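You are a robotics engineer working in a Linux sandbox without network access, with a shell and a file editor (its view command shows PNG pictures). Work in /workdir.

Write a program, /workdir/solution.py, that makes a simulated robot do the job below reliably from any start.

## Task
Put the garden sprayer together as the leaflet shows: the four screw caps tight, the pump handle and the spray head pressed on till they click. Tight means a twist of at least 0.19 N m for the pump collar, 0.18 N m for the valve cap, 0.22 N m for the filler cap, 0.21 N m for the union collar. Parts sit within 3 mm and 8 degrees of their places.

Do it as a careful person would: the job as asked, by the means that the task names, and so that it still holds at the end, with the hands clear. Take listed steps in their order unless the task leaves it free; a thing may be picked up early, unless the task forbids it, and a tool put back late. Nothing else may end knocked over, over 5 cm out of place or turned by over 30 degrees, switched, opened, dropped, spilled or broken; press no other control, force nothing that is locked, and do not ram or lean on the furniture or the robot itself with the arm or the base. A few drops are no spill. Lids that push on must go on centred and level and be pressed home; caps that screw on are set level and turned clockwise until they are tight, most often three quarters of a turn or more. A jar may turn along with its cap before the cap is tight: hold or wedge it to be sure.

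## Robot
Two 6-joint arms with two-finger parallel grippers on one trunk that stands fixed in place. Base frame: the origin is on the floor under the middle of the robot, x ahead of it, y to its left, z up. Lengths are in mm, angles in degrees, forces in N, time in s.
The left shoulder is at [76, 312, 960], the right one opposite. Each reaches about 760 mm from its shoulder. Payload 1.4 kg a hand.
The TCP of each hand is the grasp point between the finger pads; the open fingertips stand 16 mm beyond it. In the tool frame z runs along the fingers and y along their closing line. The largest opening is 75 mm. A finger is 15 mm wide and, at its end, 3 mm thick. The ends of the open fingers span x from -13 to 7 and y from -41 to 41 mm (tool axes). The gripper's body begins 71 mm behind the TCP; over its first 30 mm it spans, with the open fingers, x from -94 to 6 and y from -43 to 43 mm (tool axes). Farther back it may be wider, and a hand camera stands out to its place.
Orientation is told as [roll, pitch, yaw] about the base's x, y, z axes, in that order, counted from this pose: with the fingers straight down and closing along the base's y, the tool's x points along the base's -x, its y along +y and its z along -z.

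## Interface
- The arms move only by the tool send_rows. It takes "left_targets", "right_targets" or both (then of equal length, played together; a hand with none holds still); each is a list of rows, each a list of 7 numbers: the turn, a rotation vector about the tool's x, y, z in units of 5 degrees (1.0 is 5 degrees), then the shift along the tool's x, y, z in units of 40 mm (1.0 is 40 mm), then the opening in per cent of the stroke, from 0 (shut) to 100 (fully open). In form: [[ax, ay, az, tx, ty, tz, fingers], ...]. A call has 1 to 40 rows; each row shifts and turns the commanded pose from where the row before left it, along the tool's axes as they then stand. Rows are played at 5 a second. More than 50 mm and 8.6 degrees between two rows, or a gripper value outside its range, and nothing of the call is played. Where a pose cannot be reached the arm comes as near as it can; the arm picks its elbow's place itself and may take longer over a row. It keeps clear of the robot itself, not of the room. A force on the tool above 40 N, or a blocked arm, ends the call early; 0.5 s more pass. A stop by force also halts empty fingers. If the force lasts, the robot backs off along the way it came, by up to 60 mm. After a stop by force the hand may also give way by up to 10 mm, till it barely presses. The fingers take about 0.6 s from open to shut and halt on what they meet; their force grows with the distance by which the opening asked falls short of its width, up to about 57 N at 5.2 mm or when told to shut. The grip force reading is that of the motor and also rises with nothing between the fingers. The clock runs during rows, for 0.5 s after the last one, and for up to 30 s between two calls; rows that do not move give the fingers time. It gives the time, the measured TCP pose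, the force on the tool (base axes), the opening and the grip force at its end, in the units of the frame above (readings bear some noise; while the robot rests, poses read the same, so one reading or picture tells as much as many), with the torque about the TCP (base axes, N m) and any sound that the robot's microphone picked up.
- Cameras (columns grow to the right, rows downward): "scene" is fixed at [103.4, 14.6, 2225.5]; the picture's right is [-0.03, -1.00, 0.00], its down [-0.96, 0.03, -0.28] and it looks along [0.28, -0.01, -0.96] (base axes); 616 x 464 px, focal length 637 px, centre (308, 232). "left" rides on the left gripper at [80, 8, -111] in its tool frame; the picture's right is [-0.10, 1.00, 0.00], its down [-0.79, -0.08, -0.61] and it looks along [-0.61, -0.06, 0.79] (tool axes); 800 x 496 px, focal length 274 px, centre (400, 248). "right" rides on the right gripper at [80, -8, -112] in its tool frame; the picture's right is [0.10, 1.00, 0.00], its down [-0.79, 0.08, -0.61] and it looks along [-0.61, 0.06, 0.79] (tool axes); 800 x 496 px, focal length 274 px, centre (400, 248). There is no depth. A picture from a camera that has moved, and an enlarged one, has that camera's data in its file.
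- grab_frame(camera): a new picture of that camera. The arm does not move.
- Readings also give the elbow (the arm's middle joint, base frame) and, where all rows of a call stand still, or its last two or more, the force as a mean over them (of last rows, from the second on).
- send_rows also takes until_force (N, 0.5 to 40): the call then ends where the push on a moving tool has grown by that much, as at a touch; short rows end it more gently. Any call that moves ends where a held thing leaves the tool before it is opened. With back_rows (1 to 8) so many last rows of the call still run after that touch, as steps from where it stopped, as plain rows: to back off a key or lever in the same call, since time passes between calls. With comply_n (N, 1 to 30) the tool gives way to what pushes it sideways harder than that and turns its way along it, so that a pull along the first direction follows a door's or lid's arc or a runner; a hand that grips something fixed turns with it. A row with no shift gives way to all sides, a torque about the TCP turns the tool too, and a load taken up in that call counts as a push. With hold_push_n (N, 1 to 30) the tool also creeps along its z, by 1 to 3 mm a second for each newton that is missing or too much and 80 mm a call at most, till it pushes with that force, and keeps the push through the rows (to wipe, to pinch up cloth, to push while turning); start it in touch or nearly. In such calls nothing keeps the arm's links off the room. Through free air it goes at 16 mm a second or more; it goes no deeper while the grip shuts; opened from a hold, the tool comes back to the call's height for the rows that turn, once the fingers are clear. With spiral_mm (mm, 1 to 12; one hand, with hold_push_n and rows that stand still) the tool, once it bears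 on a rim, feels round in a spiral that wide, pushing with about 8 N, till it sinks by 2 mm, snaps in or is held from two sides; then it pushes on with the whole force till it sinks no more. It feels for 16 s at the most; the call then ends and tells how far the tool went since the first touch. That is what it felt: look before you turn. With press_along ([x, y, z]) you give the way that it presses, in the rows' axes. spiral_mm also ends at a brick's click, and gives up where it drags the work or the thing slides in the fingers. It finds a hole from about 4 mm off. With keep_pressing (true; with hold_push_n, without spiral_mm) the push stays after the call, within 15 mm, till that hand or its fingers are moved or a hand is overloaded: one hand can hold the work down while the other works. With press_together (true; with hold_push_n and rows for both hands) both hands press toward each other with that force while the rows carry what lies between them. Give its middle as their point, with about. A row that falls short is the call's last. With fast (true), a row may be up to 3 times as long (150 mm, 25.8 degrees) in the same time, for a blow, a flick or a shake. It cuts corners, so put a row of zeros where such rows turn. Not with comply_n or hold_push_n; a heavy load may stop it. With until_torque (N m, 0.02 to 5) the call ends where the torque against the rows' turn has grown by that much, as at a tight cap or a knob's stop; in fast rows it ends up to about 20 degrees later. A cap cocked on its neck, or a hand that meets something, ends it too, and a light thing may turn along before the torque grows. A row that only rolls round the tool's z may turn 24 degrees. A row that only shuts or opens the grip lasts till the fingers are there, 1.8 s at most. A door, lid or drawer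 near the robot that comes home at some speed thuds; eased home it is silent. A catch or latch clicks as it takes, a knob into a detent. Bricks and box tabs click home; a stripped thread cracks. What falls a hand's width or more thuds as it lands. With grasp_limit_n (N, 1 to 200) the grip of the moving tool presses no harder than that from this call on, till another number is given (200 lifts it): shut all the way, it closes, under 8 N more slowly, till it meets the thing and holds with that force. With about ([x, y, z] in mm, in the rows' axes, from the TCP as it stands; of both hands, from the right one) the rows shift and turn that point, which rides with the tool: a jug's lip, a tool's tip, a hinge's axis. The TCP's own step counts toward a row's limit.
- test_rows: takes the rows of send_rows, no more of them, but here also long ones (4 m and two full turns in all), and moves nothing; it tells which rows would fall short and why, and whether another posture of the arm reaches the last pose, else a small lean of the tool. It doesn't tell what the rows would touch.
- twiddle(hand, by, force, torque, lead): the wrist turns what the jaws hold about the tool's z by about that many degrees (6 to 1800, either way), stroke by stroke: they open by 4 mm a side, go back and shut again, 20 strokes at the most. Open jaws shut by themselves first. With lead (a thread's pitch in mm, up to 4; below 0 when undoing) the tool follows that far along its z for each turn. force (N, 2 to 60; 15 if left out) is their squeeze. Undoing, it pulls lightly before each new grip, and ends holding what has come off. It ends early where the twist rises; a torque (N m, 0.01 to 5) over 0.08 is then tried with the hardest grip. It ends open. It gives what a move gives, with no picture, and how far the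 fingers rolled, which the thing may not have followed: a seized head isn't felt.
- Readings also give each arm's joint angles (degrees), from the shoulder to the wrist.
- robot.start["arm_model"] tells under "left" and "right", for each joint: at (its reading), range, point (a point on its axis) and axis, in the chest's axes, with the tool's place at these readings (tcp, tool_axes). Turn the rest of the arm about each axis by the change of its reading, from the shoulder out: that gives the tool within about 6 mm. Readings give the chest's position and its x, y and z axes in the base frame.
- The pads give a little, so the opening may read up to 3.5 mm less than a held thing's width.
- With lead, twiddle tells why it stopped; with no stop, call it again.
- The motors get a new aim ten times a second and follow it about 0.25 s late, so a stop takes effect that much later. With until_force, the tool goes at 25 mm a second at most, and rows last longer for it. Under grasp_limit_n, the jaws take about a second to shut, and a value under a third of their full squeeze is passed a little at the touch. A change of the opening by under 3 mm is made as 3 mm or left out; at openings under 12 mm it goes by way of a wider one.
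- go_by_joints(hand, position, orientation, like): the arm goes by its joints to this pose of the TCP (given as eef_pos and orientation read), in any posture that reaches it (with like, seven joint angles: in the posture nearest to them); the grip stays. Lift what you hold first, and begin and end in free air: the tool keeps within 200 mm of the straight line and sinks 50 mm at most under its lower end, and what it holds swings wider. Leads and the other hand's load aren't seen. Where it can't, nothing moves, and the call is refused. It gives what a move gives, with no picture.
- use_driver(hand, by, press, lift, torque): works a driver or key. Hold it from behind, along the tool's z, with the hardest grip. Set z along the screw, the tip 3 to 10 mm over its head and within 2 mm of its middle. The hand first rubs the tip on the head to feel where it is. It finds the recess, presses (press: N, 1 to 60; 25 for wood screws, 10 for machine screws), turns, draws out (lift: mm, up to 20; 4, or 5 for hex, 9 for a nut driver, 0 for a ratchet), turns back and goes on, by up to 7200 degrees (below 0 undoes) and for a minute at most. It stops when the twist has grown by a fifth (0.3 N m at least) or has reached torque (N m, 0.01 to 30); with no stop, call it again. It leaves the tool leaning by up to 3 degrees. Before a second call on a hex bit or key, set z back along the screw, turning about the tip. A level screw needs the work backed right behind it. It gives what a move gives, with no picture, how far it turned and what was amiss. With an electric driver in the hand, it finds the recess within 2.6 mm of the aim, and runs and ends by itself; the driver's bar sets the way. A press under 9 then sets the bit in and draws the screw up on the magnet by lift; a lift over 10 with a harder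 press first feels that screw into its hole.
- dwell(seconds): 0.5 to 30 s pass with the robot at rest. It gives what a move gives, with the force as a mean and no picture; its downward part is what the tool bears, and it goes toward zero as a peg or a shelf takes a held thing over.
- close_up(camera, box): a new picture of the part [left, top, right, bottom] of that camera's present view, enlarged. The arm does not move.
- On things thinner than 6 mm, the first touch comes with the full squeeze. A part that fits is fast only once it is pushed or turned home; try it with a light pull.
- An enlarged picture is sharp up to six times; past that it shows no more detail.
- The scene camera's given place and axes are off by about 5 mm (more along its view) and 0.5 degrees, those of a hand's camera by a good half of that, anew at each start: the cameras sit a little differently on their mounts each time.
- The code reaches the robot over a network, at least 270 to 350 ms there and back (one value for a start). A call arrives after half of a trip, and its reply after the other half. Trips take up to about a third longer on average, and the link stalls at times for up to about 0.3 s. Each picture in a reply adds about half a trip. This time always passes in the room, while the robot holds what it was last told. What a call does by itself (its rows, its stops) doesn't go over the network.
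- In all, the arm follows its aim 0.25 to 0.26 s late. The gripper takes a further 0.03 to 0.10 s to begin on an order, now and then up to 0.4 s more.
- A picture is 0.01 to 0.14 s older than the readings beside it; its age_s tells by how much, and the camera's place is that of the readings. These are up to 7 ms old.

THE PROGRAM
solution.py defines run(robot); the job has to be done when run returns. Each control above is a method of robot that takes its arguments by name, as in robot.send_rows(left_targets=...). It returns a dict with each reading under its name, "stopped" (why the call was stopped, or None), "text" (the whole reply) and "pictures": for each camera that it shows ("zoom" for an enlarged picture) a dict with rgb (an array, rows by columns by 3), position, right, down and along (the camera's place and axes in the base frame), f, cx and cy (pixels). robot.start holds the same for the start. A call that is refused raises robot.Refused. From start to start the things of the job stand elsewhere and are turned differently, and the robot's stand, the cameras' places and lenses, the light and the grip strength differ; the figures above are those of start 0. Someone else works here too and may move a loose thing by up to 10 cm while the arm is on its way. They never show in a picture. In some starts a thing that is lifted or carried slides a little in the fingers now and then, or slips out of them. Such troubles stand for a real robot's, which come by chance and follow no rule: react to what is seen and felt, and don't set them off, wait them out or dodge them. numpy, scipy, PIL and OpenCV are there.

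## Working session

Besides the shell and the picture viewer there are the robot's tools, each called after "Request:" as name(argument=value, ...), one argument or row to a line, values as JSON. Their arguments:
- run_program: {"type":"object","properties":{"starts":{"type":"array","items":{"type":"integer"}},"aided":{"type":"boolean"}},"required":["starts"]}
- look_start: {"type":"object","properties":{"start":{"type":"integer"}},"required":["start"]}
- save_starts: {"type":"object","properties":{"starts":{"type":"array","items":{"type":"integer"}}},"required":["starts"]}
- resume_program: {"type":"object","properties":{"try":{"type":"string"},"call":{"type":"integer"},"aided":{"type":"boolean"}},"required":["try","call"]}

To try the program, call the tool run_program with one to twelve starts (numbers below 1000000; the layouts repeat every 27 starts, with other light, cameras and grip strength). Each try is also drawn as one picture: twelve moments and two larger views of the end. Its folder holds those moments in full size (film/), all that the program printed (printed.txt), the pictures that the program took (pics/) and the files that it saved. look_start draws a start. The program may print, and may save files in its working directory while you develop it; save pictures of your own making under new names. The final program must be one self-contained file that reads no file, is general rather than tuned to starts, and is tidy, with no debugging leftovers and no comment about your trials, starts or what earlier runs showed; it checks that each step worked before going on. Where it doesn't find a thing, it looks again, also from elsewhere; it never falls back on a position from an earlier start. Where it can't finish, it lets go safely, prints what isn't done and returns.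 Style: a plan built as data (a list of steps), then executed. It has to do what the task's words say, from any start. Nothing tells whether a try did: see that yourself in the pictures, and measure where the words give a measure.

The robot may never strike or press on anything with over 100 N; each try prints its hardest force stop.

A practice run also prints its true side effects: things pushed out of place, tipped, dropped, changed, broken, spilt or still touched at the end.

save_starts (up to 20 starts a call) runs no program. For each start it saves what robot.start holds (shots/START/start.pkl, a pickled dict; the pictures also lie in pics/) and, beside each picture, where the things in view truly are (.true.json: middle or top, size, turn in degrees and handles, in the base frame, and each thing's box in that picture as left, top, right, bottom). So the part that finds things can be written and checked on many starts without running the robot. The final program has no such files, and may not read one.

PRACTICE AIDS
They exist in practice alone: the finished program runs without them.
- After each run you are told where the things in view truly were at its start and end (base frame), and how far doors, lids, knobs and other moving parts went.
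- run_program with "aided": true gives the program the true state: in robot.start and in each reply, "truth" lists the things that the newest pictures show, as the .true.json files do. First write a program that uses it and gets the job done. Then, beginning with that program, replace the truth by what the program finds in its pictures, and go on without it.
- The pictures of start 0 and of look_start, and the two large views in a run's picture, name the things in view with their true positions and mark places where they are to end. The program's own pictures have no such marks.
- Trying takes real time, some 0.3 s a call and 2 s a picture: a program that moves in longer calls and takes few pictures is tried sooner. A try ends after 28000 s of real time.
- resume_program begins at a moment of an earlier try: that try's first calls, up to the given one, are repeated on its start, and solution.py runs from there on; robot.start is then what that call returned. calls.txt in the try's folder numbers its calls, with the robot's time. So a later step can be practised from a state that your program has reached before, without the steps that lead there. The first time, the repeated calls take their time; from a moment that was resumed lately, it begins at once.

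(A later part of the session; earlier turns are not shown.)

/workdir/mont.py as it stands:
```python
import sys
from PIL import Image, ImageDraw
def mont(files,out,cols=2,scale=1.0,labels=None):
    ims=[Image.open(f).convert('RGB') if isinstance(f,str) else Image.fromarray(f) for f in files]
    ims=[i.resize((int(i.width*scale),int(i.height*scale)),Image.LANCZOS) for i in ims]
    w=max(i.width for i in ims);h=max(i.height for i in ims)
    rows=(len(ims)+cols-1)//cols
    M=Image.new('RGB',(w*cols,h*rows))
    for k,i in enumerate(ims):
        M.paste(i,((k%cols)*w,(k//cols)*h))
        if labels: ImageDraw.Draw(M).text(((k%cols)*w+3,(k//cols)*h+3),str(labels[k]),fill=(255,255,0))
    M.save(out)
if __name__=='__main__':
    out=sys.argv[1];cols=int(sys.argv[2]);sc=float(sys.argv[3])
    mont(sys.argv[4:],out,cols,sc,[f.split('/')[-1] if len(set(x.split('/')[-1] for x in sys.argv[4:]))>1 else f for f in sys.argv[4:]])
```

```bash
cd /workdir; python3 - <<'E'
import json,pickle,glob
import numpy as np
from mont import mont
np.set_printoptions(precision=2,suppress=True,linewidth=200)
for s in range(34):
    T={}
    for c in ('scene','left','right'):
        try: j=json.load(open(f'shots/{s}/pics/000_{c}.true.json'))
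        except Exception as e: print(e);continue
        for t in j['things']: T[t['name']]=t
    st=pickle.load(open(f'shots/{s}/start.pkl','rb'))
    p=st['pictures']
    print(s,'rod',T['piston rod']['centre'][:2],'sc',p['scene']['position'],p['scene']['along'],round(p['scene']['f']),p['scene']['rgb'].shape[:2],'hand f',p['left']['f'],p['right']['f'],p['left']['rgb'].shape[:2],'L',st['left_eef_pos'],'R',st['right_eef_pos'],'chest',st['chest position'], [round(x) for x in st['arm_model']['left']['point'][0]])
    print('     ',[(n,t['centre'],t['tilt']) for n,t in T.items() if 'tilt' in t and (t['tilt']>2 or t['foot_top_z'][0]<760) and n!='spray head'], 'SH',T['spray head']['centre'],T['spray head']['yaw'],T['spray head']['tilt'], len(T))
mont([f'shots/{s}/pics/000_scene.png' for s in range(7,19)],'/tmp/a.png',3,1.0)
E
```

```text
0 rod [660.0, 162.0] sc [ 103.4   14.6 2225.5] [ 0.28 -0.01 -0.96] 637 (464, 616) hand f 274.0 274.0 (496, 800) L [253.0, 472.3, 1011.8] R [267.6, -449.2, 1012.0] chest [0.0, -0.0, 960.1] [60, 300, -41]
      [('pump handle', [416.0, 310.0, 768.0], 62)] SH [574.0, -357.0, 768.0] 132.0 90 16
1 rod [560.0, 112.0] sc [ -19.4  -48.5 1830.2] [ 0.44  0.   -0.9 ] 637 (464, 616) hand f 274.0 274.0 (496, 800) L [266.2, 451.5, 1010.6] R [254.8, -471.6, 1013.2] chest [-0.1, 0.1, 959.9] [60, 300, -41]
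      [] SH [404.0, -268.0, 773.0] 92.0 90 16
2 rod [660.0, 62.0] sc [ 280.5 -225.9 1796.3] [ 0.17  0.21 -0.96] 582 (464, 616) hand f 274.0 274.0 (496, 800) L [275.1, 441.7, 1010.6] R [306.6, -132.8, 1013.5] chest [-0.0, 0.1, 960.0] [60, 300, -41]
      [] SH [396.0, -311.0, 773.0] 68.0 90 16
3 rod [510.0, 212.0] sc [-131.1 -989.7 1535.8] [ 0.36  0.78 -0.5 ] 637 (464, 616) hand f 274.0 274.0 (496, 800) L [278.3, 185.2, 1013.1] R [269.8, -41.4, 1013.9] chest [0.1, 0.3, 960.1] [60, 300, -41]
      [] SH [372.0, -279.0, 773.0] 106.0 88 16
4 rod [610.0, 62.0] sc [ 133.9 -273.9 1766.6] [ 0.31  0.23 -0.92] 599 (464, 616) hand f 274.0 274.0 (496, 800) L [260.0, 82.2, 1013.4] R [286.0, -173.1, 1013.1] chest [-0.1, 0.1, 960.0] [60, 300, -41]
      [('neck seal', [434.0, 192.0, 766.0], 34)] SH [465.0, -451.0, 770.0] 111.0 89 16
5 rod [610.0, 162.0] sc [ 129.3   -1.5 1884.8] [ 0.29  0.02 -0.96] 470 (464, 616) hand f 274.0 274.0 (496, 800) L [247.6, 472.9, 1011.5] R [270.8, -447.3, 1013.0] chest [-0.1, -0.3, 960.1] [60, 300, -41]
      [('pump barrel', [619.0, 334.0, 769.0], 86), ('brass riser', [591.0, -406.0, 758.0], 96)] SH [415.0, -290.0, 773.0] 141.0 90 16
6 rod [560.0, 212.0] sc [ 172.2 -790.2 1173.6] [ 0.28  0.91 -0.32] 599 (464, 616) hand f 274.0 274.0 (496, 800) L [327.0, 274.7, 1013.0] R [270.0, -44.5, 1013.5] chest [-0.0, -0.1, 959.9] [60, 300, -41]
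      [] SH [466.0, -287.0, 773.0] 14.0 90 16
7 rod [660.0, 162.0] sc [ -44.9   76.3 2161.3] [ 0.35 -0.08 -0.93] 637 (464, 616) hand f 274.0 274.0 (496, 800) L [271.3, 448.2, 1012.5] R [249.1, -474.3, 1012.8] chest [0.1, -0.1, 960.0] [60, 300, -41]
      [] SH [392.0, -176.0, 770.0] 1.0 90 16
8 rod [560.0, 62.0] sc [ 137.8 -116.8 1895.4] [ 0.18  0.09 -0.98] 545 (464, 616) hand f 274.0 274.0 (496, 800) L [281.1, 432.4, 1012.0] R [286.0, -173.0, 1013.1] chest [0.0, -0.1, 960.0] [60, 300, -41]
      [] SH [373.0, -377.0, 773.0] -142.0 90 16
9 rod [560.0, 62.0] sc [  12.7  -99.  2170.6] [ 0.28  0.1  -0.96] 637 (464, 616) hand f 274.0 274.0 (496, 800) L [271.9, 440.8, 1011.9] R [301.2, -144.2, 1013.4] chest [-0.1, -0.0, 959.9] [60, 300, -41]
      [] SH [335.0, -391.0, 773.0] -39.0 90 16
10 rod [560.0, 212.0] sc [  89.4 -220.1 1811.5] [ 0.28  0.28 -0.92] 601 (464, 616) hand f 274.0 274.0 (496, 800) L [250.6, 472.2, 1011.2] R [268.8, -449.4, 1011.0] chest [-0.1, 0.1, 959.9] [60, 300, -41]
      [('neck seal', [279.0, 81.0, 766.0], 33), ('valve spring', [278.0, 249.0, 760.0], 0), ('pump collar', [383.0, 350.0, 780.0], 20)] SH [530.0, -312.0, 769.0] 167.0 67 16
11 rod [610.0, 112.0] sc [ 244.2  602.1 1520. ] [ 0.22 -0.69 -0.69] 602 (464, 616) hand f 274.0 274.0 (496, 800) L [304.2, 137.2, 1013.7] R [302.2, -147.2, 1013.6] chest [-0.1, -0.1, 959.9] [60, 300, -41]
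      [] SH [525.0, -379.0, 773.0] 47.0 90 16
12 rod [610.0, 12.0] sc [  63.   139.8 1868.1] [ 0.31 -0.23 -0.92] 578 (464, 616) hand f 274.0 274.0 (496, 800) L [289.9, 411.0, 1011.3] R [220.4, -507.4, 1012.9] chest [-0.0, 0.1, 960.0] [60, 300, -41]
      [] SH [351.0, -428.0, 773.0] -99.0 90 16
13 rod [610.0, 162.0] sc [ 205.1   46.6 1877.2] [ 0.16 -0.06 -0.98] 493 (464, 616) hand f 274.0 274.0 (496, 800) L [254.5, 469.2, 1011.9] R [267.3, -455.6, 1012.5] chest [0.0, 0.1, 959.9] [60, 300, -41]
      [] SH [432.0, -289.0, 773.0] -34.0 90 16
14 rod [610.0, 112.0] sc [  79.5 -138.8 1834.3] [ 0.28  0.2  -0.94] 565 (464, 616) hand f 274.0 274.0 (496, 800) L [260.3, 464.2, 1011.3] R [260.8, -459.1, 1012.3] chest [-0.0, -0.1, 960.1] [60, 300, -41]
      [] SH [441.0, -305.0, 773.0] -34.0 90 16
15 rod [510.0, 112.0] sc [-461.4  912.6 2137.1] [ 0.44 -0.55 -0.71] 637 (464, 616) hand f 274.0 274.0 (496, 800) L [277.7, 438.6, 1012.1] R [292.5, -163.7, 1012.8] chest [-0.0, -0.0, 960.0] [60, 300, -41]
      [] SH [439.0, -250.0, 773.0] -63.0 90 16
16 rod [610.0, 162.0] sc [ 207.4 -169.2 1817. ] [ 0.21  0.23 -0.95] 608 (464, 616) hand f 274.0 274.0 (496, 800) L [261.4, 462.2, 1012.6] R [302.3, -142.8, 1013.5] chest [-0.1, -0.1, 960.0] [60, 300, -41]
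      [] SH [424.0, -19.0, 773.0] -79.0 90 16
17 rod [560.0, 112.0] sc [  40.7 -115.1 1866.4] [ 0.28  0.13 -0.95] 549 (464, 616) hand f 274.0 274.0 (496, 800) L [256.1, 462.9, 1011.4] R [253.9, -101.1, 1013.4] chest [0.0, -0.1, 959.9] [60, 300, -41]
      [('pump barrel', [587.0, 290.0, 770.0], 85), ('valve spring', [278.0, -95.0, 760.0], 0), ('pump collar', [417.0, 250.0, 780.0], 21)] SH [326.0, -336.0, 773.0] -46.0 90 16
18 rod [660.0, 212.0] sc [ 256.2  114.  1889.7] [ 0.13 -0.13 -0.98] 512 (464, 616) hand f 274.0 274.0 (496, 800) L [243.1, 481.9, 1012.2] R [275.9, -438.6, 1011.6] chest [0.1, 0.1, 959.9] [60, 300, -41]
      [('valve spring', [654.0, 344.0, 761.0], 33), ('pump collar', [527.0, 350.0, 780.0], 20)] SH [559.0, -303.0, 768.0] -50.0 90 16
19 rod [610.0, 62.0] sc [ -13.2 -299.4 2138.6] [ 0.29  0.21 -0.93] 637 (464, 616) hand f 274.0 274.0 (496, 800) L [280.6, 426.1, 1010.1] R [296.4, -154.1, 1013.2] chest [-0.1, 0.1, 960.1] [60, 300, -41]
      [('pump handle', [426.0, 257.0, 765.0], 180)] SH [514.0, -398.0, 773.0] -31.0 90 16
20 rod [560.0, 112.0] sc [-149.9 -765.5 1826.7] [ 0.41  0.57 -0.71] 637 (464, 616) hand f 274.0 274.0 (496, 800) L [250.3, 468.9, 1010.8] R [266.8, -449.3, 1010.9] chest [-0.1, -0.0, 959.8] [60, 300, -41]
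      [('neck seal', [586.0, 244.0, 765.0], 31), ('green plug', [488.0, -654.0, 756.0], 90)] SH [480.0, -369.0, 773.0] 1.0 90 16
21 rod [610.0, 62.0] sc [  21.5  -66.5 1883.2] [ 0.34  0.08 -0.94] 522 (464, 616) hand f 274.0 274.0 (496, 800) L [264.9, 453.3, 1010.9] R [307.2, -135.8, 1013.2] chest [-0.1, 0.1, 960.2] [60, 300, -41]
      [('pump barrel', [642.0, 236.0, 770.0], 85)] SH [536.0, -466.0, 767.0] 147.0 90 16
22 rod [610.0, 62.0] sc [ -283.4 -1203.7  1930.5] [ 0.4   0.67 -0.62] 637 (464, 616) hand f 274.0 274.0 (496, 800) L [293.2, 406.0, 1012.2] R [317.7, -237.8, 1013.1] chest [0.1, -0.1, 960.0] [60, 300, -41]
      [('valve spring', [327.0, 113.0, 760.0], 0)] SH [478.0, -387.0, 773.0] 16.0 90 16
23 rod [560.0, 212.0] sc [ 130.1   35.8 1898.8] [ 0.18 -0.01 -0.98] 490 (464, 616) hand f 274.0 274.0 (496, 800) L [239.4, 483.2, 1010.8] R [275.2, -434.4, 1012.3] chest [0.1, -0.1, 960.0] [60, 300, -41]
      [('valve spring', [278.0, 97.0, 760.0], 0), ('brass riser', [555.0, -360.0, 758.0], 96)] SH [613.0, -324.0, 767.0] -23.0 120 16
24 rod [610.0, 212.0] sc [ 221.8  296.8 1836. ] [ 0.23 -0.25 -0.94] 605 (464, 616) hand f 274.0 274.0 (496, 800) L [242.4, 482.9, 1012.3] R [275.5, -437.4, 1011.3] chest [0.1, 0.1, 960.0] [60, 300, -41]
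      [('valve pin', [525.0, 380.0, 755.0], 96)] SH [550.0, -304.0, 767.0] 58.0 90 16
25 rod [610.0, 62.0] sc [   6.4 -300.8 2161.3] [ 0.29  0.21 -0.93] 637 (464, 616) hand f 274.0 274.0 (496, 800) L [279.0, 428.8, 1011.4] R [278.0, -187.6, 1012.9] chest [0.0, 0.0, 959.8] [60, 300, -41]
      [] SH [534.0, -421.0, 773.0] -68.0 90 16
26 rod [560.0, 212.0] sc [ 199.6 -185.8 1740.3] [ 0.21  0.28 -0.94] 575 (464, 616) hand f 274.0 274.0 (496, 800) L [311.9, 242.9, 1013.0] R [265.6, -68.5, 1013.0] chest [0.2, 0.1, 960.2] [60, 300, -41]
      [('valve cap', [319.0, 370.0, 765.0], 90)] SH [485.0, -236.0, 773.0] 127.0 90 16
27 rod [660.0, 162.0] sc [ 192.3   64.2 1885.9] [ 0.2  -0.09 -0.98] 498 (464, 616) hand f 274.0 274.0 (496, 800) L [250.8, 469.0, 1011.9] R [269.8, -453.2, 1013.0] chest [0.1, -0.1, 960.0] [60, 300, -41]
      [('pump handle', [416.0, 310.0, 768.0], 62)] SH [574.0, -357.0, 768.0] 132.0 90 16
28 rod [560.0, 112.0] sc [ 155.6  -56.1 1886.9] [ 0.21  0.06 -0.98] 486 (464, 616) hand f 274.0 274.0 (496, 800) L [267.3, 454.1, 1011.8] R [254.7, -471.2, 1013.6] chest [0.0, -0.1, 959.9] [60, 300, -41]
      [] SH [404.0, -268.0, 773.0] 92.0 90 16
29 rod [660.0, 62.0] sc [ 247.  -217.  1791.7] [ 0.22  0.2  -0.96] 592 (464, 616) hand f 274.0 274.0 (496, 800) L [275.3, 441.5, 1010.6] R [298.9, -149.1, 1013.4] chest [0.1, -0.1, 960.1] [60, 300, -41]
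      [] SH [396.0, -311.0, 773.0] 68.0 90 16
30 rod [510.0, 212.0] sc [  79.   -19.2 1812.1] [ 0.22  0.01 -0.98] 580 (464, 616) hand f 274.0 274.0 (496, 800) L [309.2, 247.3, 1012.9] R [270.6, -37.0, 1013.9] chest [0.2, -0.0, 960.1] [60, 300, -41]
      [] SH [372.0, -279.0, 773.0] 106.0 88 16
31 rod [610.0, 62.0] sc [ 167.9  179.4 1860.3] [ 0.13 -0.2  -0.97] 426 (464, 616) hand f 274.0 274.0 (496, 800) L [282.9, 426.4, 1011.0] R [232.1, -491.7, 1012.7] chest [0.2, 0.0, 960.2] [60, 300, -41]
      [('neck seal', [434.0, 192.0, 766.0], 34)] SH [465.0, -451.0, 770.0] 111.0 89 16
32 rod [610.0, 162.0] sc [ 167.9 -255.7 1830.3] [ 0.27  0.31 -0.91] 522 (464, 616) hand f 274.0 274.0 (496, 800) L [295.9, 154.9, 1013.5] R [270.8, -447.1, 1012.9] chest [0.1, 0.0, 960.0] [60, 300, -41]
      [('pump barrel', [619.0, 334.0, 769.0], 86), ('brass riser', [591.0, -406.0, 758.0], 96)] SH [415.0, -290.0, 773.0] 141.0 90 16
33 rod [560.0, 212.0] sc [ -51.5  959.2 1584.4] [ 0.42 -0.71 -0.56] 637 (464, 616) hand f 274.0 274.0 (496, 800) L [277.6, 185.3, 1012.9] R [269.1, -54.9, 1013.2] chest [0.1, 0.1, 960.1] [60, 300, -41]
      [] SH [466.0, -287.0, 773.0] 14.0 90 16
```

View /tmp/a.png

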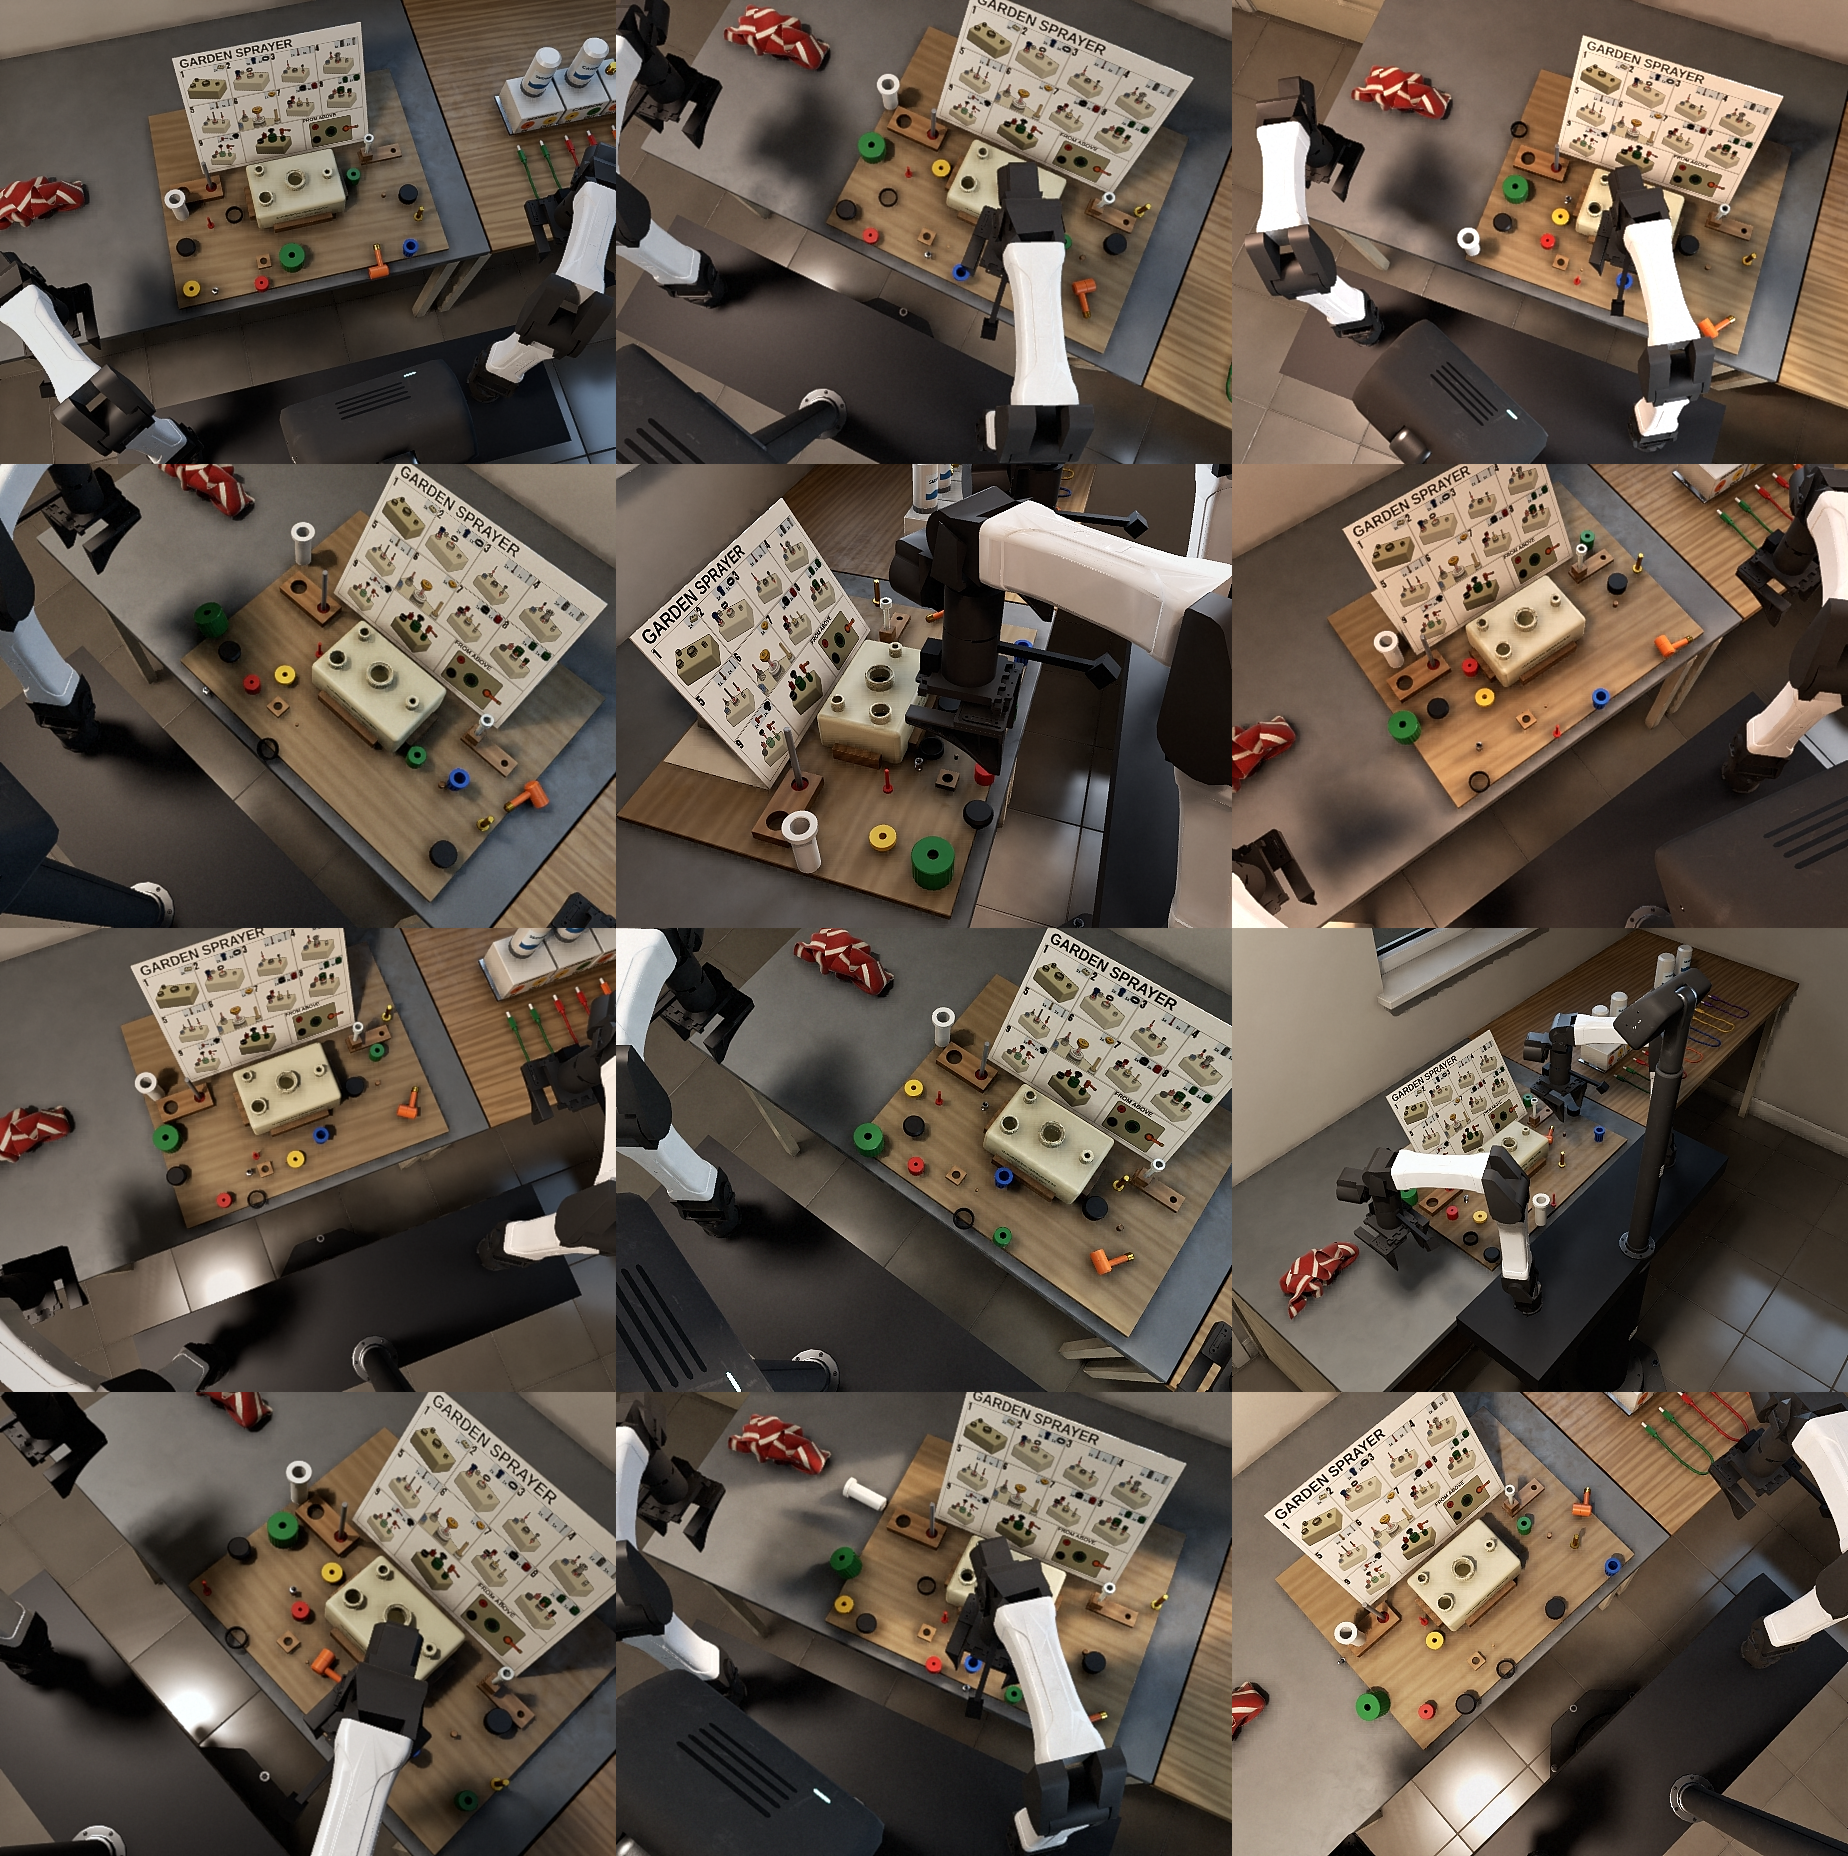

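```bash
cd /workdir; cat > solution.py <<'E'
import numpy as np, pickle, time, os
from scipy.spatial.transform import Rotation as Rot
np.set_printoptions(precision=2,suppress=True,linewidth=200)
def run(robot):
    print(os.getcwd(), os.cpu_count(), os.uname(), [m for m in dir(robot) if not m.startswith('_')])
    def show(tag,r,t0):
        print(tag,'real %.2f'%(time.time()-t0),r['time_s'],r['right_eef_pos'],r['right_orientation'],r['right_contact_force'],r['right_moment'],r['right_joint angles'],r['stopped'],list(r.get('pictures',{}).keys()))
    Z=[0,0,0,0,0,0,100]
    def go(tag,rows,**k):
        t0=time.time(); r=robot.send_rows(right_targets=rows,**k); show(tag,r,t0); return r
    r=go('zero',[Z]); print(r['text']); print(r.keys())
    go('zero',[Z])
    go('x+100',[[0,0,0,-.5,0,0,100]]*5)
    go('zero',[Z]*2)
    go('y+100',[[0,0,0,0,.5,0,100]]*5)
    go('zero',[Z]*2)
    for i in range(8): go('y-1',[[0,0,0,0,-1/40,0,100]])
    for i in range(8): go('x-1',[[0,0,0,1/40,0,0,100]])
    for i in range(8): go('z-1',[[0,0,0,0,0,1/40,100]])
    for i in range(8): go('z+1',[[0,0,0,0,0,-1/40,100]])
    t0=time.time(); r=robot.dwell(seconds=1); show('dwell',r,t0)
    t0=time.time(); r=robot.grab_frame(camera='right'); show('grab',r,t0)
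    t0=time.time(); r=robot.close_up(camera='right',box=[300,150,500,274]); show('cu',r,t0); print(r['pictures']['zoom']['rgb'].shape, r['text'])
    t0=time.time(); r=robot.test_rows(right_targets=[[0,0,0,-8,0,0,100]]); print(time.time()-t0,r)
    t0=time.time(); r=robot.go_by_joints(hand='right',position=[450,-250,950],orientation=[0,-20,10]); show('gbj',r,t0); print(r['text'])
    go('zero',[Z]*2)
    go('long',[Z]*40)
E
```

```text
(no output)
```

Request:
run_program(
  starts=[0],
)

```text
start 0: the program crashed; ended at 44 s after 40 calls; force stops 0; side effects: none; picture: runs/004_start0/film.png
truly, at the start (base frame, mm): neck seal middle [575.0, 109.0, 768.0], turned 79.0 degrees; pump barrel middle [739.0, 223.0, 808.0], turned 123.0 degrees; piston rod middle [660.0, 162.0, 832.0], turned -90.0 degrees; guide bush middle [502.0, 232.0, 770.0], turned 33.0 degrees; valve pin middle [418.0, 203.0, 786.0], turned 91.0 degrees; valve spring middle [450.0, 159.0, 772.0], turned 0.0 degrees; filler sieve middle [485.0, -95.0, 783.0], turned -20.0 degrees; dip tube middle [660.0, -223.0, 811.0], turned -90.0 degrees; brass riser middle [482.0, -204.0, 793.0], turned 161.0 degrees; pump collar middle [588.0, 219.0, 783.0], turned 137.0 degrees; pump handle middle [416.0, 310.0, 768.0], turned -24.0 degrees; valve cap middle [497.0, 161.0, 775.0], turned 3.0 degrees; filler cap middle [390.0, -270.0, 774.0], turned 97.0 degrees; union collar middle [396.0, -9.0, 778.0], turned 110.0 degrees; spray head middle [574.0, -357.0, 768.0], turned 132.0 degrees; green tube middle [481.0, -634.0, 754.0]
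truly, at the end (base frame, mm): neck seal middle [575.0, 109.0, 768.0], turned 79.0 degrees; pump barrel middle [739.0, 223.0, 808.0], turned 123.0 degrees; piston rod middle [660.0, 162.0, 832.0], turned -90.0 degrees; guide bush middle [502.0, 232.0, 770.0], turned 33.0 degrees; valve pin middle [418.0, 203.0, 786.0], turned 91.0 degrees; valve spring middle [450.0, 159.0, 772.0], turned 0.0 degrees; filler sieve middle [485.0, -95.0, 783.0], turned -20.0 degrees; dip tube middle [660.0, -223.0, 811.0], turned -90.0 degrees; brass riser middle [482.0, -204.0, 793.0], turned 161.0 degrees; pump collar middle [588.0, 219.0, 783.0], turned 137.0 degrees; pump handle middle [416.0, 310.0, 768.0], turned -24.0 degrees; valve cap middle [497.0, 161.0, 775.0], turned 3.0 degrees; filler cap middle [390.0, -270.0, 774.0], turned 97.0 degrees; union collar middle [396.0, -9.0, 778.0], turned 110.0 degrees; spray head middle [574.0, -357.0, 768.0], turned 132.0 degrees; green tube middle [481.0, -634.0, 754.0]
.7, -1.1] [2.9, 0.1, 1.2] [0.01, 0.01, 0.0] [-9.4, 17.8, 0.0, 78.4, 84.5, 90.2, -8.3] None []
z-1 real 0.27 32.1 [359.0, -356.8, 1003.3] [-0.1, 0.8, -1.1] [2.6, 1.1, 0.9] [-0.01, 0.0, 0.0] [-9.4, 17.8, 0.0, 78.8, 84.2, 90.3, -8.3] None []
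z-1 real 0.28 33.1 [359.2, -356.8, 1002.5] [-0.1, 0.8, -1.1] [2.7, -0.2, 1.1] [0.04, 0.01, -0.02] [-9.4, 17.8, 0.0, 79.0, 84.0, 90.3, -8.3] None []
z+1 real 0.42 34.1 [359.2, -356.8, 1002.5] [-0.1, 0.7, -1.1] [2.0, -0.8, 1.4] [0.0, 0.04, 0.0] [-9.4, 17.8, 0.0, 79.0, 84.0, 90.3, -8.3] None []
z+1 real 0.25 35.1 [359.9, -357.3, 1003.4] [-0.2, 0.5, -1.1] [-0.3, 0.7, -1.9] [0.01, 0.03, -0.02] [-9.5, 17.8, 0.0, 78.7, 84.0, 90.3, -8.3] None []
z+1 real 0.26 36.2 [360.0, -356.9, 1003.6] [-0.2, 0.5, -1.0] [0.0, -0.7, -1.2] [0.03, 0.02, -0.02] [-9.4, 17.8, 0.0, 78.7, 84.0, 90.3, -8.3] None []
z+1 real 0.26 37.1 [361.3, -357.1, 1005.2] [-0.2, 0.1, -1.0] [-0.9, 0.1, -0.8] [0.02, -0.02, -0.02] [-9.4, 17.8, 0.0, 78.3, 84.1, 90.3, -8.3] None []
z+1 real 0.26 38.1 [361.8, -357.1, 1006.7] [-0.3, 0.0, -1.0] [-0.7, 0.3, -1.4] [0.02, -0.01, -0.05] [-9.4, 17.8, 0.0, 77.8, 84.3, 90.3, -8.3] None []
z+1 real 0.44 39.2 [362.3, -356.9, 1007.6] [-0.3, -0.1, -1.0] [-1.1, 0.9, -2.0] [0.04, -0.04, -0.03] [-9.3, 17.8, 0.0, 77.6, 84.5, 90.3, -8.3] None []
z+1 real 0.25 40.2 [361.5, -356.7, 1008.4] [-0.3, 0.0, -1.0] [-1.6, -0.3, -2.1] [-0.01, -0.02, -0.01] [-9.3, 17.8, 0.0, 77.5, 84.7, 90.3, -8.3] None []
z+1 real 0.27 41.2 [361.9, -357.3, 1010.2] [-0.3, -0.1, -1.0] [-0.7, -0.1, -1.5] [0.02, -0.03, -0.05] [-9.4, 17.8, 0.0, 77.0, 85.0, 90.3, -8.4] None []
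dwell real 0.38 43.0 [361.8, -357.3, 1010.3] [-0.3, -0.1, -1.1] [-0.2, 0.2, -0.1] [0.02, -0.06, -0.06] [-9.4, 17.8, 0.0, 77.0, 85.0, 90.3, -8.4] None []
Traceback (most recent call last):
  File "solution.py", line 22, in run
    t0=time.time(); r=robot.grab_frame(camera='right'); show('grab',r,t0)
                                                        ~~~~^^^^^^^^^^^^^
  File "solution.py", line 7, in show
    print(tag,'real %.2f'%(time.time()-t0),r['time_s'],r['right_eef_pos'],r['right_orientation'],r['right_contact_force'],r['right_moment'],r['right_joint angles'],r['stopped'],list(r.get('pictures',{}).keys()))
                                           ~^^^^^^^^^^
KeyError: 'time_s'
```

```bash
cd /workdir; cat runs/002*/printed.txt | cut -c1-900; ls runs/002*/pics
```

```text
cat: 'runs/002*/printed.txt': No such file or directory
ls: cannot access 'runs/002*/pics': No such file or directory
```

```bash
cd /workdir; head -52 runs/004*/printed.txt | cut -c1-700; ls runs/004*/pics runs
```

```text
/workdir/runs/004_start0 2 posix.uname_result(sysname='Linux', nodename='vm', release='7.3.0-fc-v793', version='#1 SMP PREEMPT_DYNAMIC Tue Jan  1 00:00:00 UTC 1980', machine='x86_64') ['Refused', 'start']
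zero real 0.27 0.9 [267.4, -449.4, 1012.0] [-0.5, 0.2, -0.6] [-0.6, 0.1, -0.3] [-0.03, 0.0, -0.01] [-30.5, 4.7, 0.0, 92.4, 82.8, 90.5, -29.9] None []
time_s: 0.9
left_eef_pos: [253.2, 472.3, 1011.7]
left_orientation: [0.3, 0.0, 0.6]
left_contact_force: [1.4, 0.6, 0.3]
left_mean force: [0.36, 0.09, 0.01]
left_moment: [0.02, 0.0, -0.01]
left_gripper_width: 74.9
left_finger_force: 0.1
left_joint angles: [-36.0, 4.8, 0.0, 92.4, 82.7, 90.2, -35.4]
left_elbow: [93.9, 324.9, 1223.0]
right_eef_pos: [267.4, -449.4, 1012.0]
right_orientation: [-0.5, 0.2, -0.6]
right_contact_force: [-0.6, 0.1, -0.3]
right_mean force: [-0.04, 0.13, 0.13]
right_moment: [-0.03, 0.0, -0.01]
right_gripper_width: 74.9
right_finger_force: 0.0
right_joint angles: [-30.5, 4.7, 0.0, 92.4, 82.8, 90.5, -29.9]
right_elbow: [96.0, -321.1, 1223.0]
right joints allow a turn about the tool's z of: [160.0, -90.0]
chest position: [0.0, -0.0, 960.1]
chest axes: [[1.0, 0.0, 0.0], [0.0, 1.0, 0.0], [0.0, 0.0, 1.0]]
dict_keys(['stopped', 'text', 'time_s', 'left_eef_pos', 'left_orientation', 'left_contact_force', 'left_mean force', 'left_moment', 'left_gripper_width', 'left_finger_force', 'left_joint angles', 'left_elbow', 'right_eef_pos', 'right_orientation', 'right_contact_force', 'right_mean force', 'right_moment', 'right_gripper_width', 'right_finger_force', 'right_joint angles', 'right_elbow', "right joints allow a turn about the tool's z of", 'chest position', 'chest axes', 'pictures'])
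zero real 0.26 1.9 [267.4, -449.4, 1012.0] [-0.5, 0.2, -0.6] [0.4, -0.2, -0.1] [0.01, 0.03, 0.06] [-30.5, 4.7, 0.0, 92.4, 82.8, 90.5, -29.9] None []
x+100 real 0.47 3.7 [368.0, -451.1, 1009.6] [-0.8, -0.8, 0.1] [-2.4, 1.0, -2.1] [-0.04, -0.01, 0.02] [-23.1, 25.1, 0.0, 66.9, 87.0, 90.4, -23.1] None []
zero real 0.32 5.0 [367.5, -450.8, 1009.9] [-0.7, -0.5, -0.2] [-3.1, 1.5, -0.5] [0.01, 0.01, -0.01] [-23.1, 25.3, 0.0, 66.6, 87.3, 90.5, -22.9] None []
y+100 real 0.49 6.9 [367.0, -349.9, 1009.6] [-0.1, 0.8, 0.3] [3.7, -0.2, 0.5] [0.01, 0.01, 0.03] [-8.0, 19.7, 0.0, 74.8, 86.3, 90.2, -8.3] None []
zero real 0.48 8.1 [367.0, -349.1, 1009.7] [-0.1, 0.7, -0.3] [3.7, 0.4, 2.2] [0.03, 0.03, 0.03] [-7.9, 19.6, 0.0, 74.8, 86.3, 90.2, -7.7] None []
y-1 real 0.27 9.2 [367.0, -350.1, 1009.9] [-0.1, 0.7, -0.4] [2.9, -0.6, 0.6] [0.05, 0.02, 0.0] [-8.1, 19.6, 0.0, 74.8, 86.3, 90.2, -7.7] None []
y-1 real 0.27 10.2 [366.9, -350.6, 1009.9] [-0.1, 0.7, -0.5] [2.1, 0.0, 0.7] [0.03, 0.02, 0.0] [-8.2, 19.6, 0.0, 74.8, 86.3, 90.2, -7.7] None []
y-1 real 0.25 11.2 [367.0, -351.8, 1010.2] [-0.1, 0.7, -0.7] [-1.4, 0.5, -0.7] [0.02, 0.01, -0.01] [-8.4, 19.7, 0.0, 74.7, 86.3, 90.2, -7.7] None []
y-1 real 0.28 12.3 [367.1, -352.8, 1010.2] [-0.1, 0.6, -0.8] [0.8, -0.3, -0.2] [0.06, 0.04, 0.04] [-8.6, 19.6, 0.0, 74.7, 86.3, 90.2, -7.7] None []
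y-1 real 0.54 13.4 [367.5, -353.6, 1010.8] [-0.1, 0.5, -1.0] [-1.7, 1.3, -0.4] [0.04, 0.01, -0.01] [-8.7, 19.7, 0.0, 74.5, 86.3, 90.2, -7.7] None []
y-1 real 0.25 14.4 [367.2, -354.6, 1010.6] [-0.1, 0.5, -1.1] [-0.1, 0.7, -0.4] [0.02, -0.02, 0.02] [-8.8, 19.7, 0.0, 74.5, 86.3, 90.2, -7.8] None []
y-1 real 0.27 15.5 [367.0, -355.2, 1010.8] [-0.2, 0.5, -1.1] [0.2, -0.4, 0.8] [0.08, 0.01, -0.01] [-9.0, 19.7, 0.0, 74.5, 86.3, 90.2, -7.9] None []
y-1 real 0.26 16.5 [367.1, -356.1, 1010.7] [-0.2, 0.5, -1.1] [-0.7, 0.2, 1.1] [0.03, 0.01, -0.02] [-9.1, 19.7, 0.0, 74.5, 86.3, 90.2, -8.0] None []
x-1 real 0.26 17.5 [367.1, -356.2, 1010.7] [-0.2, 0.5, -1.1] [1.3, 0.7, -0.4] [0.0, 0.01, 0.02] [-9.1, 19.7, 0.0, 74.5, 86.3, 90.2, -8.0] None []
x-1 real 0.48 18.5 [366.1, -356.0, 1010.0] [-0.1, 0.6, -1.1] [2.2, 0.1, 1.9] [0.05, 0.04, -0.02] [-9.1, 19.6, 0.0, 74.8, 86.3, 90.2, -8.0] None []
x-1 real 0.25 19.6 [364.5, -355.8, 1010.3] [-0.1, 0.7, -1.1] [2.5, -0.3, 1.9] [0.03, 0.04, -0.01] [-9.1, 19.2, 0.0, 75.2, 86.2, 90.2, -8.0] None []
x-1 real 0.25 20.6 [362.9, -356.5, 1009.9] [-0.1, 0.8, -1.1] [2.9, 0.5, 1.0] [0.01, 0.0, -0.03] [-9.3, 19.0, 0.0, 75.7, 86.1, 90.2, -8.2] None []
x-1 real 0.25 21.6 [362.2, -356.7, 1010.5] [-0.1, 0.7, -1.1] [3.7, -0.4, 1.0] [0.0, 0.01, 0.0] [-9.3, 18.7, 0.0, 75.9, 86.0, 90.2, -8.2] None []
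x-1 real 0.25 22.7 [361.6, -356.3, 1010.7] [-0.1, 0.6, -1.1] [3.1, -0.4, 1.2] [0.03, 0.03, -0.02] [-9.3, 18.5, 0.0, 76.1, 86.0, 90.2, -8.2] None []
x-1 real 0.45 23.7 [360.1, -356.5, 1009.9] [-0.1, 0.8, -1.1] [2.8, -0.8, 1.5] [0.03, 0.04, -0.03] [-9.3, 18.2, 0.0, 76.6, 85.8, 90.2, -8.2] None []
x-1 real 0.26 24.8 [358.9, -356.2, 1010.2] [-0.1, 0.7, -1.1] [4.1, 0.0, 1.2] [0.04, 0.03, -0.01] [-9.4, 18.0, 0.0, 76.9, 85.8, 90.2, -8.3] None []
z-1 real 0.27 25.9 [358.7, -356.3, 1009.8] [-0.1, 0.8, -1.1] [3.5, -0.3, 1.4] [0.02, 0.01, 0.01] [-9.4, 17.9, 0.0, 77.1, 85.7, 90.2, -8.3] None []
z-1 real 0.26 26.9 [359.1, -356.4, 1009.6] [-0.1, 0.7, -1.1] [1.2, 0.5, 0.8] [0.05, 0.0, -0.01] [-9.4, 18.0, 0.0, 77.1, 85.6, 90.2, -8.3] None []
z-1 real 0.27 28.0 [358.8, -356.5, 1007.2] [-0.1, 0.8, -1.1] [3.7, -0.6, 1.0] [0.0, 0.01, -0.04] [-9.4, 17.9, 0.0, 77.7, 85.1, 90.2, -8.3] None []
z-1 real 0.46 29.1 [359.1, -356.6, 1006.8] [-0.1, 0.7, -1.1] [2.5, 0.2, 0.2] [0.0, 0.05, -0.03] [-9.4, 17.9, 0.0, 77.9, 84.9, 90.2, -8.3] None []
z-1 real 0.28 30.1 [359.0, -356.6, 1005.8] [-0.1, 0.7, -1.1] [2.8, -0.5, 1.7] [0.02, 0.01, -0.03] [-9.4, 17.8, 0.0, 78.2, 84.7, 90.2, -8.3] None []
z-1 real 0.27 31.1 [359.2, -356.7, 1004.7] [-0.1, 0.7, -1.1] [2.9, 0.1, 1.2] [0.01, 0.01, 0.0] [-9.4, 17.8, 0.0, 78.4, 84.5, 90.2, -8.3] None []
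runs:
001_start0
004_start0

runs/004_start0/pics:
000_left.json
000_left.png
000_right.json
000_right.png
000_scene.json
000_scene.png
047_right.json
047_right.png
```

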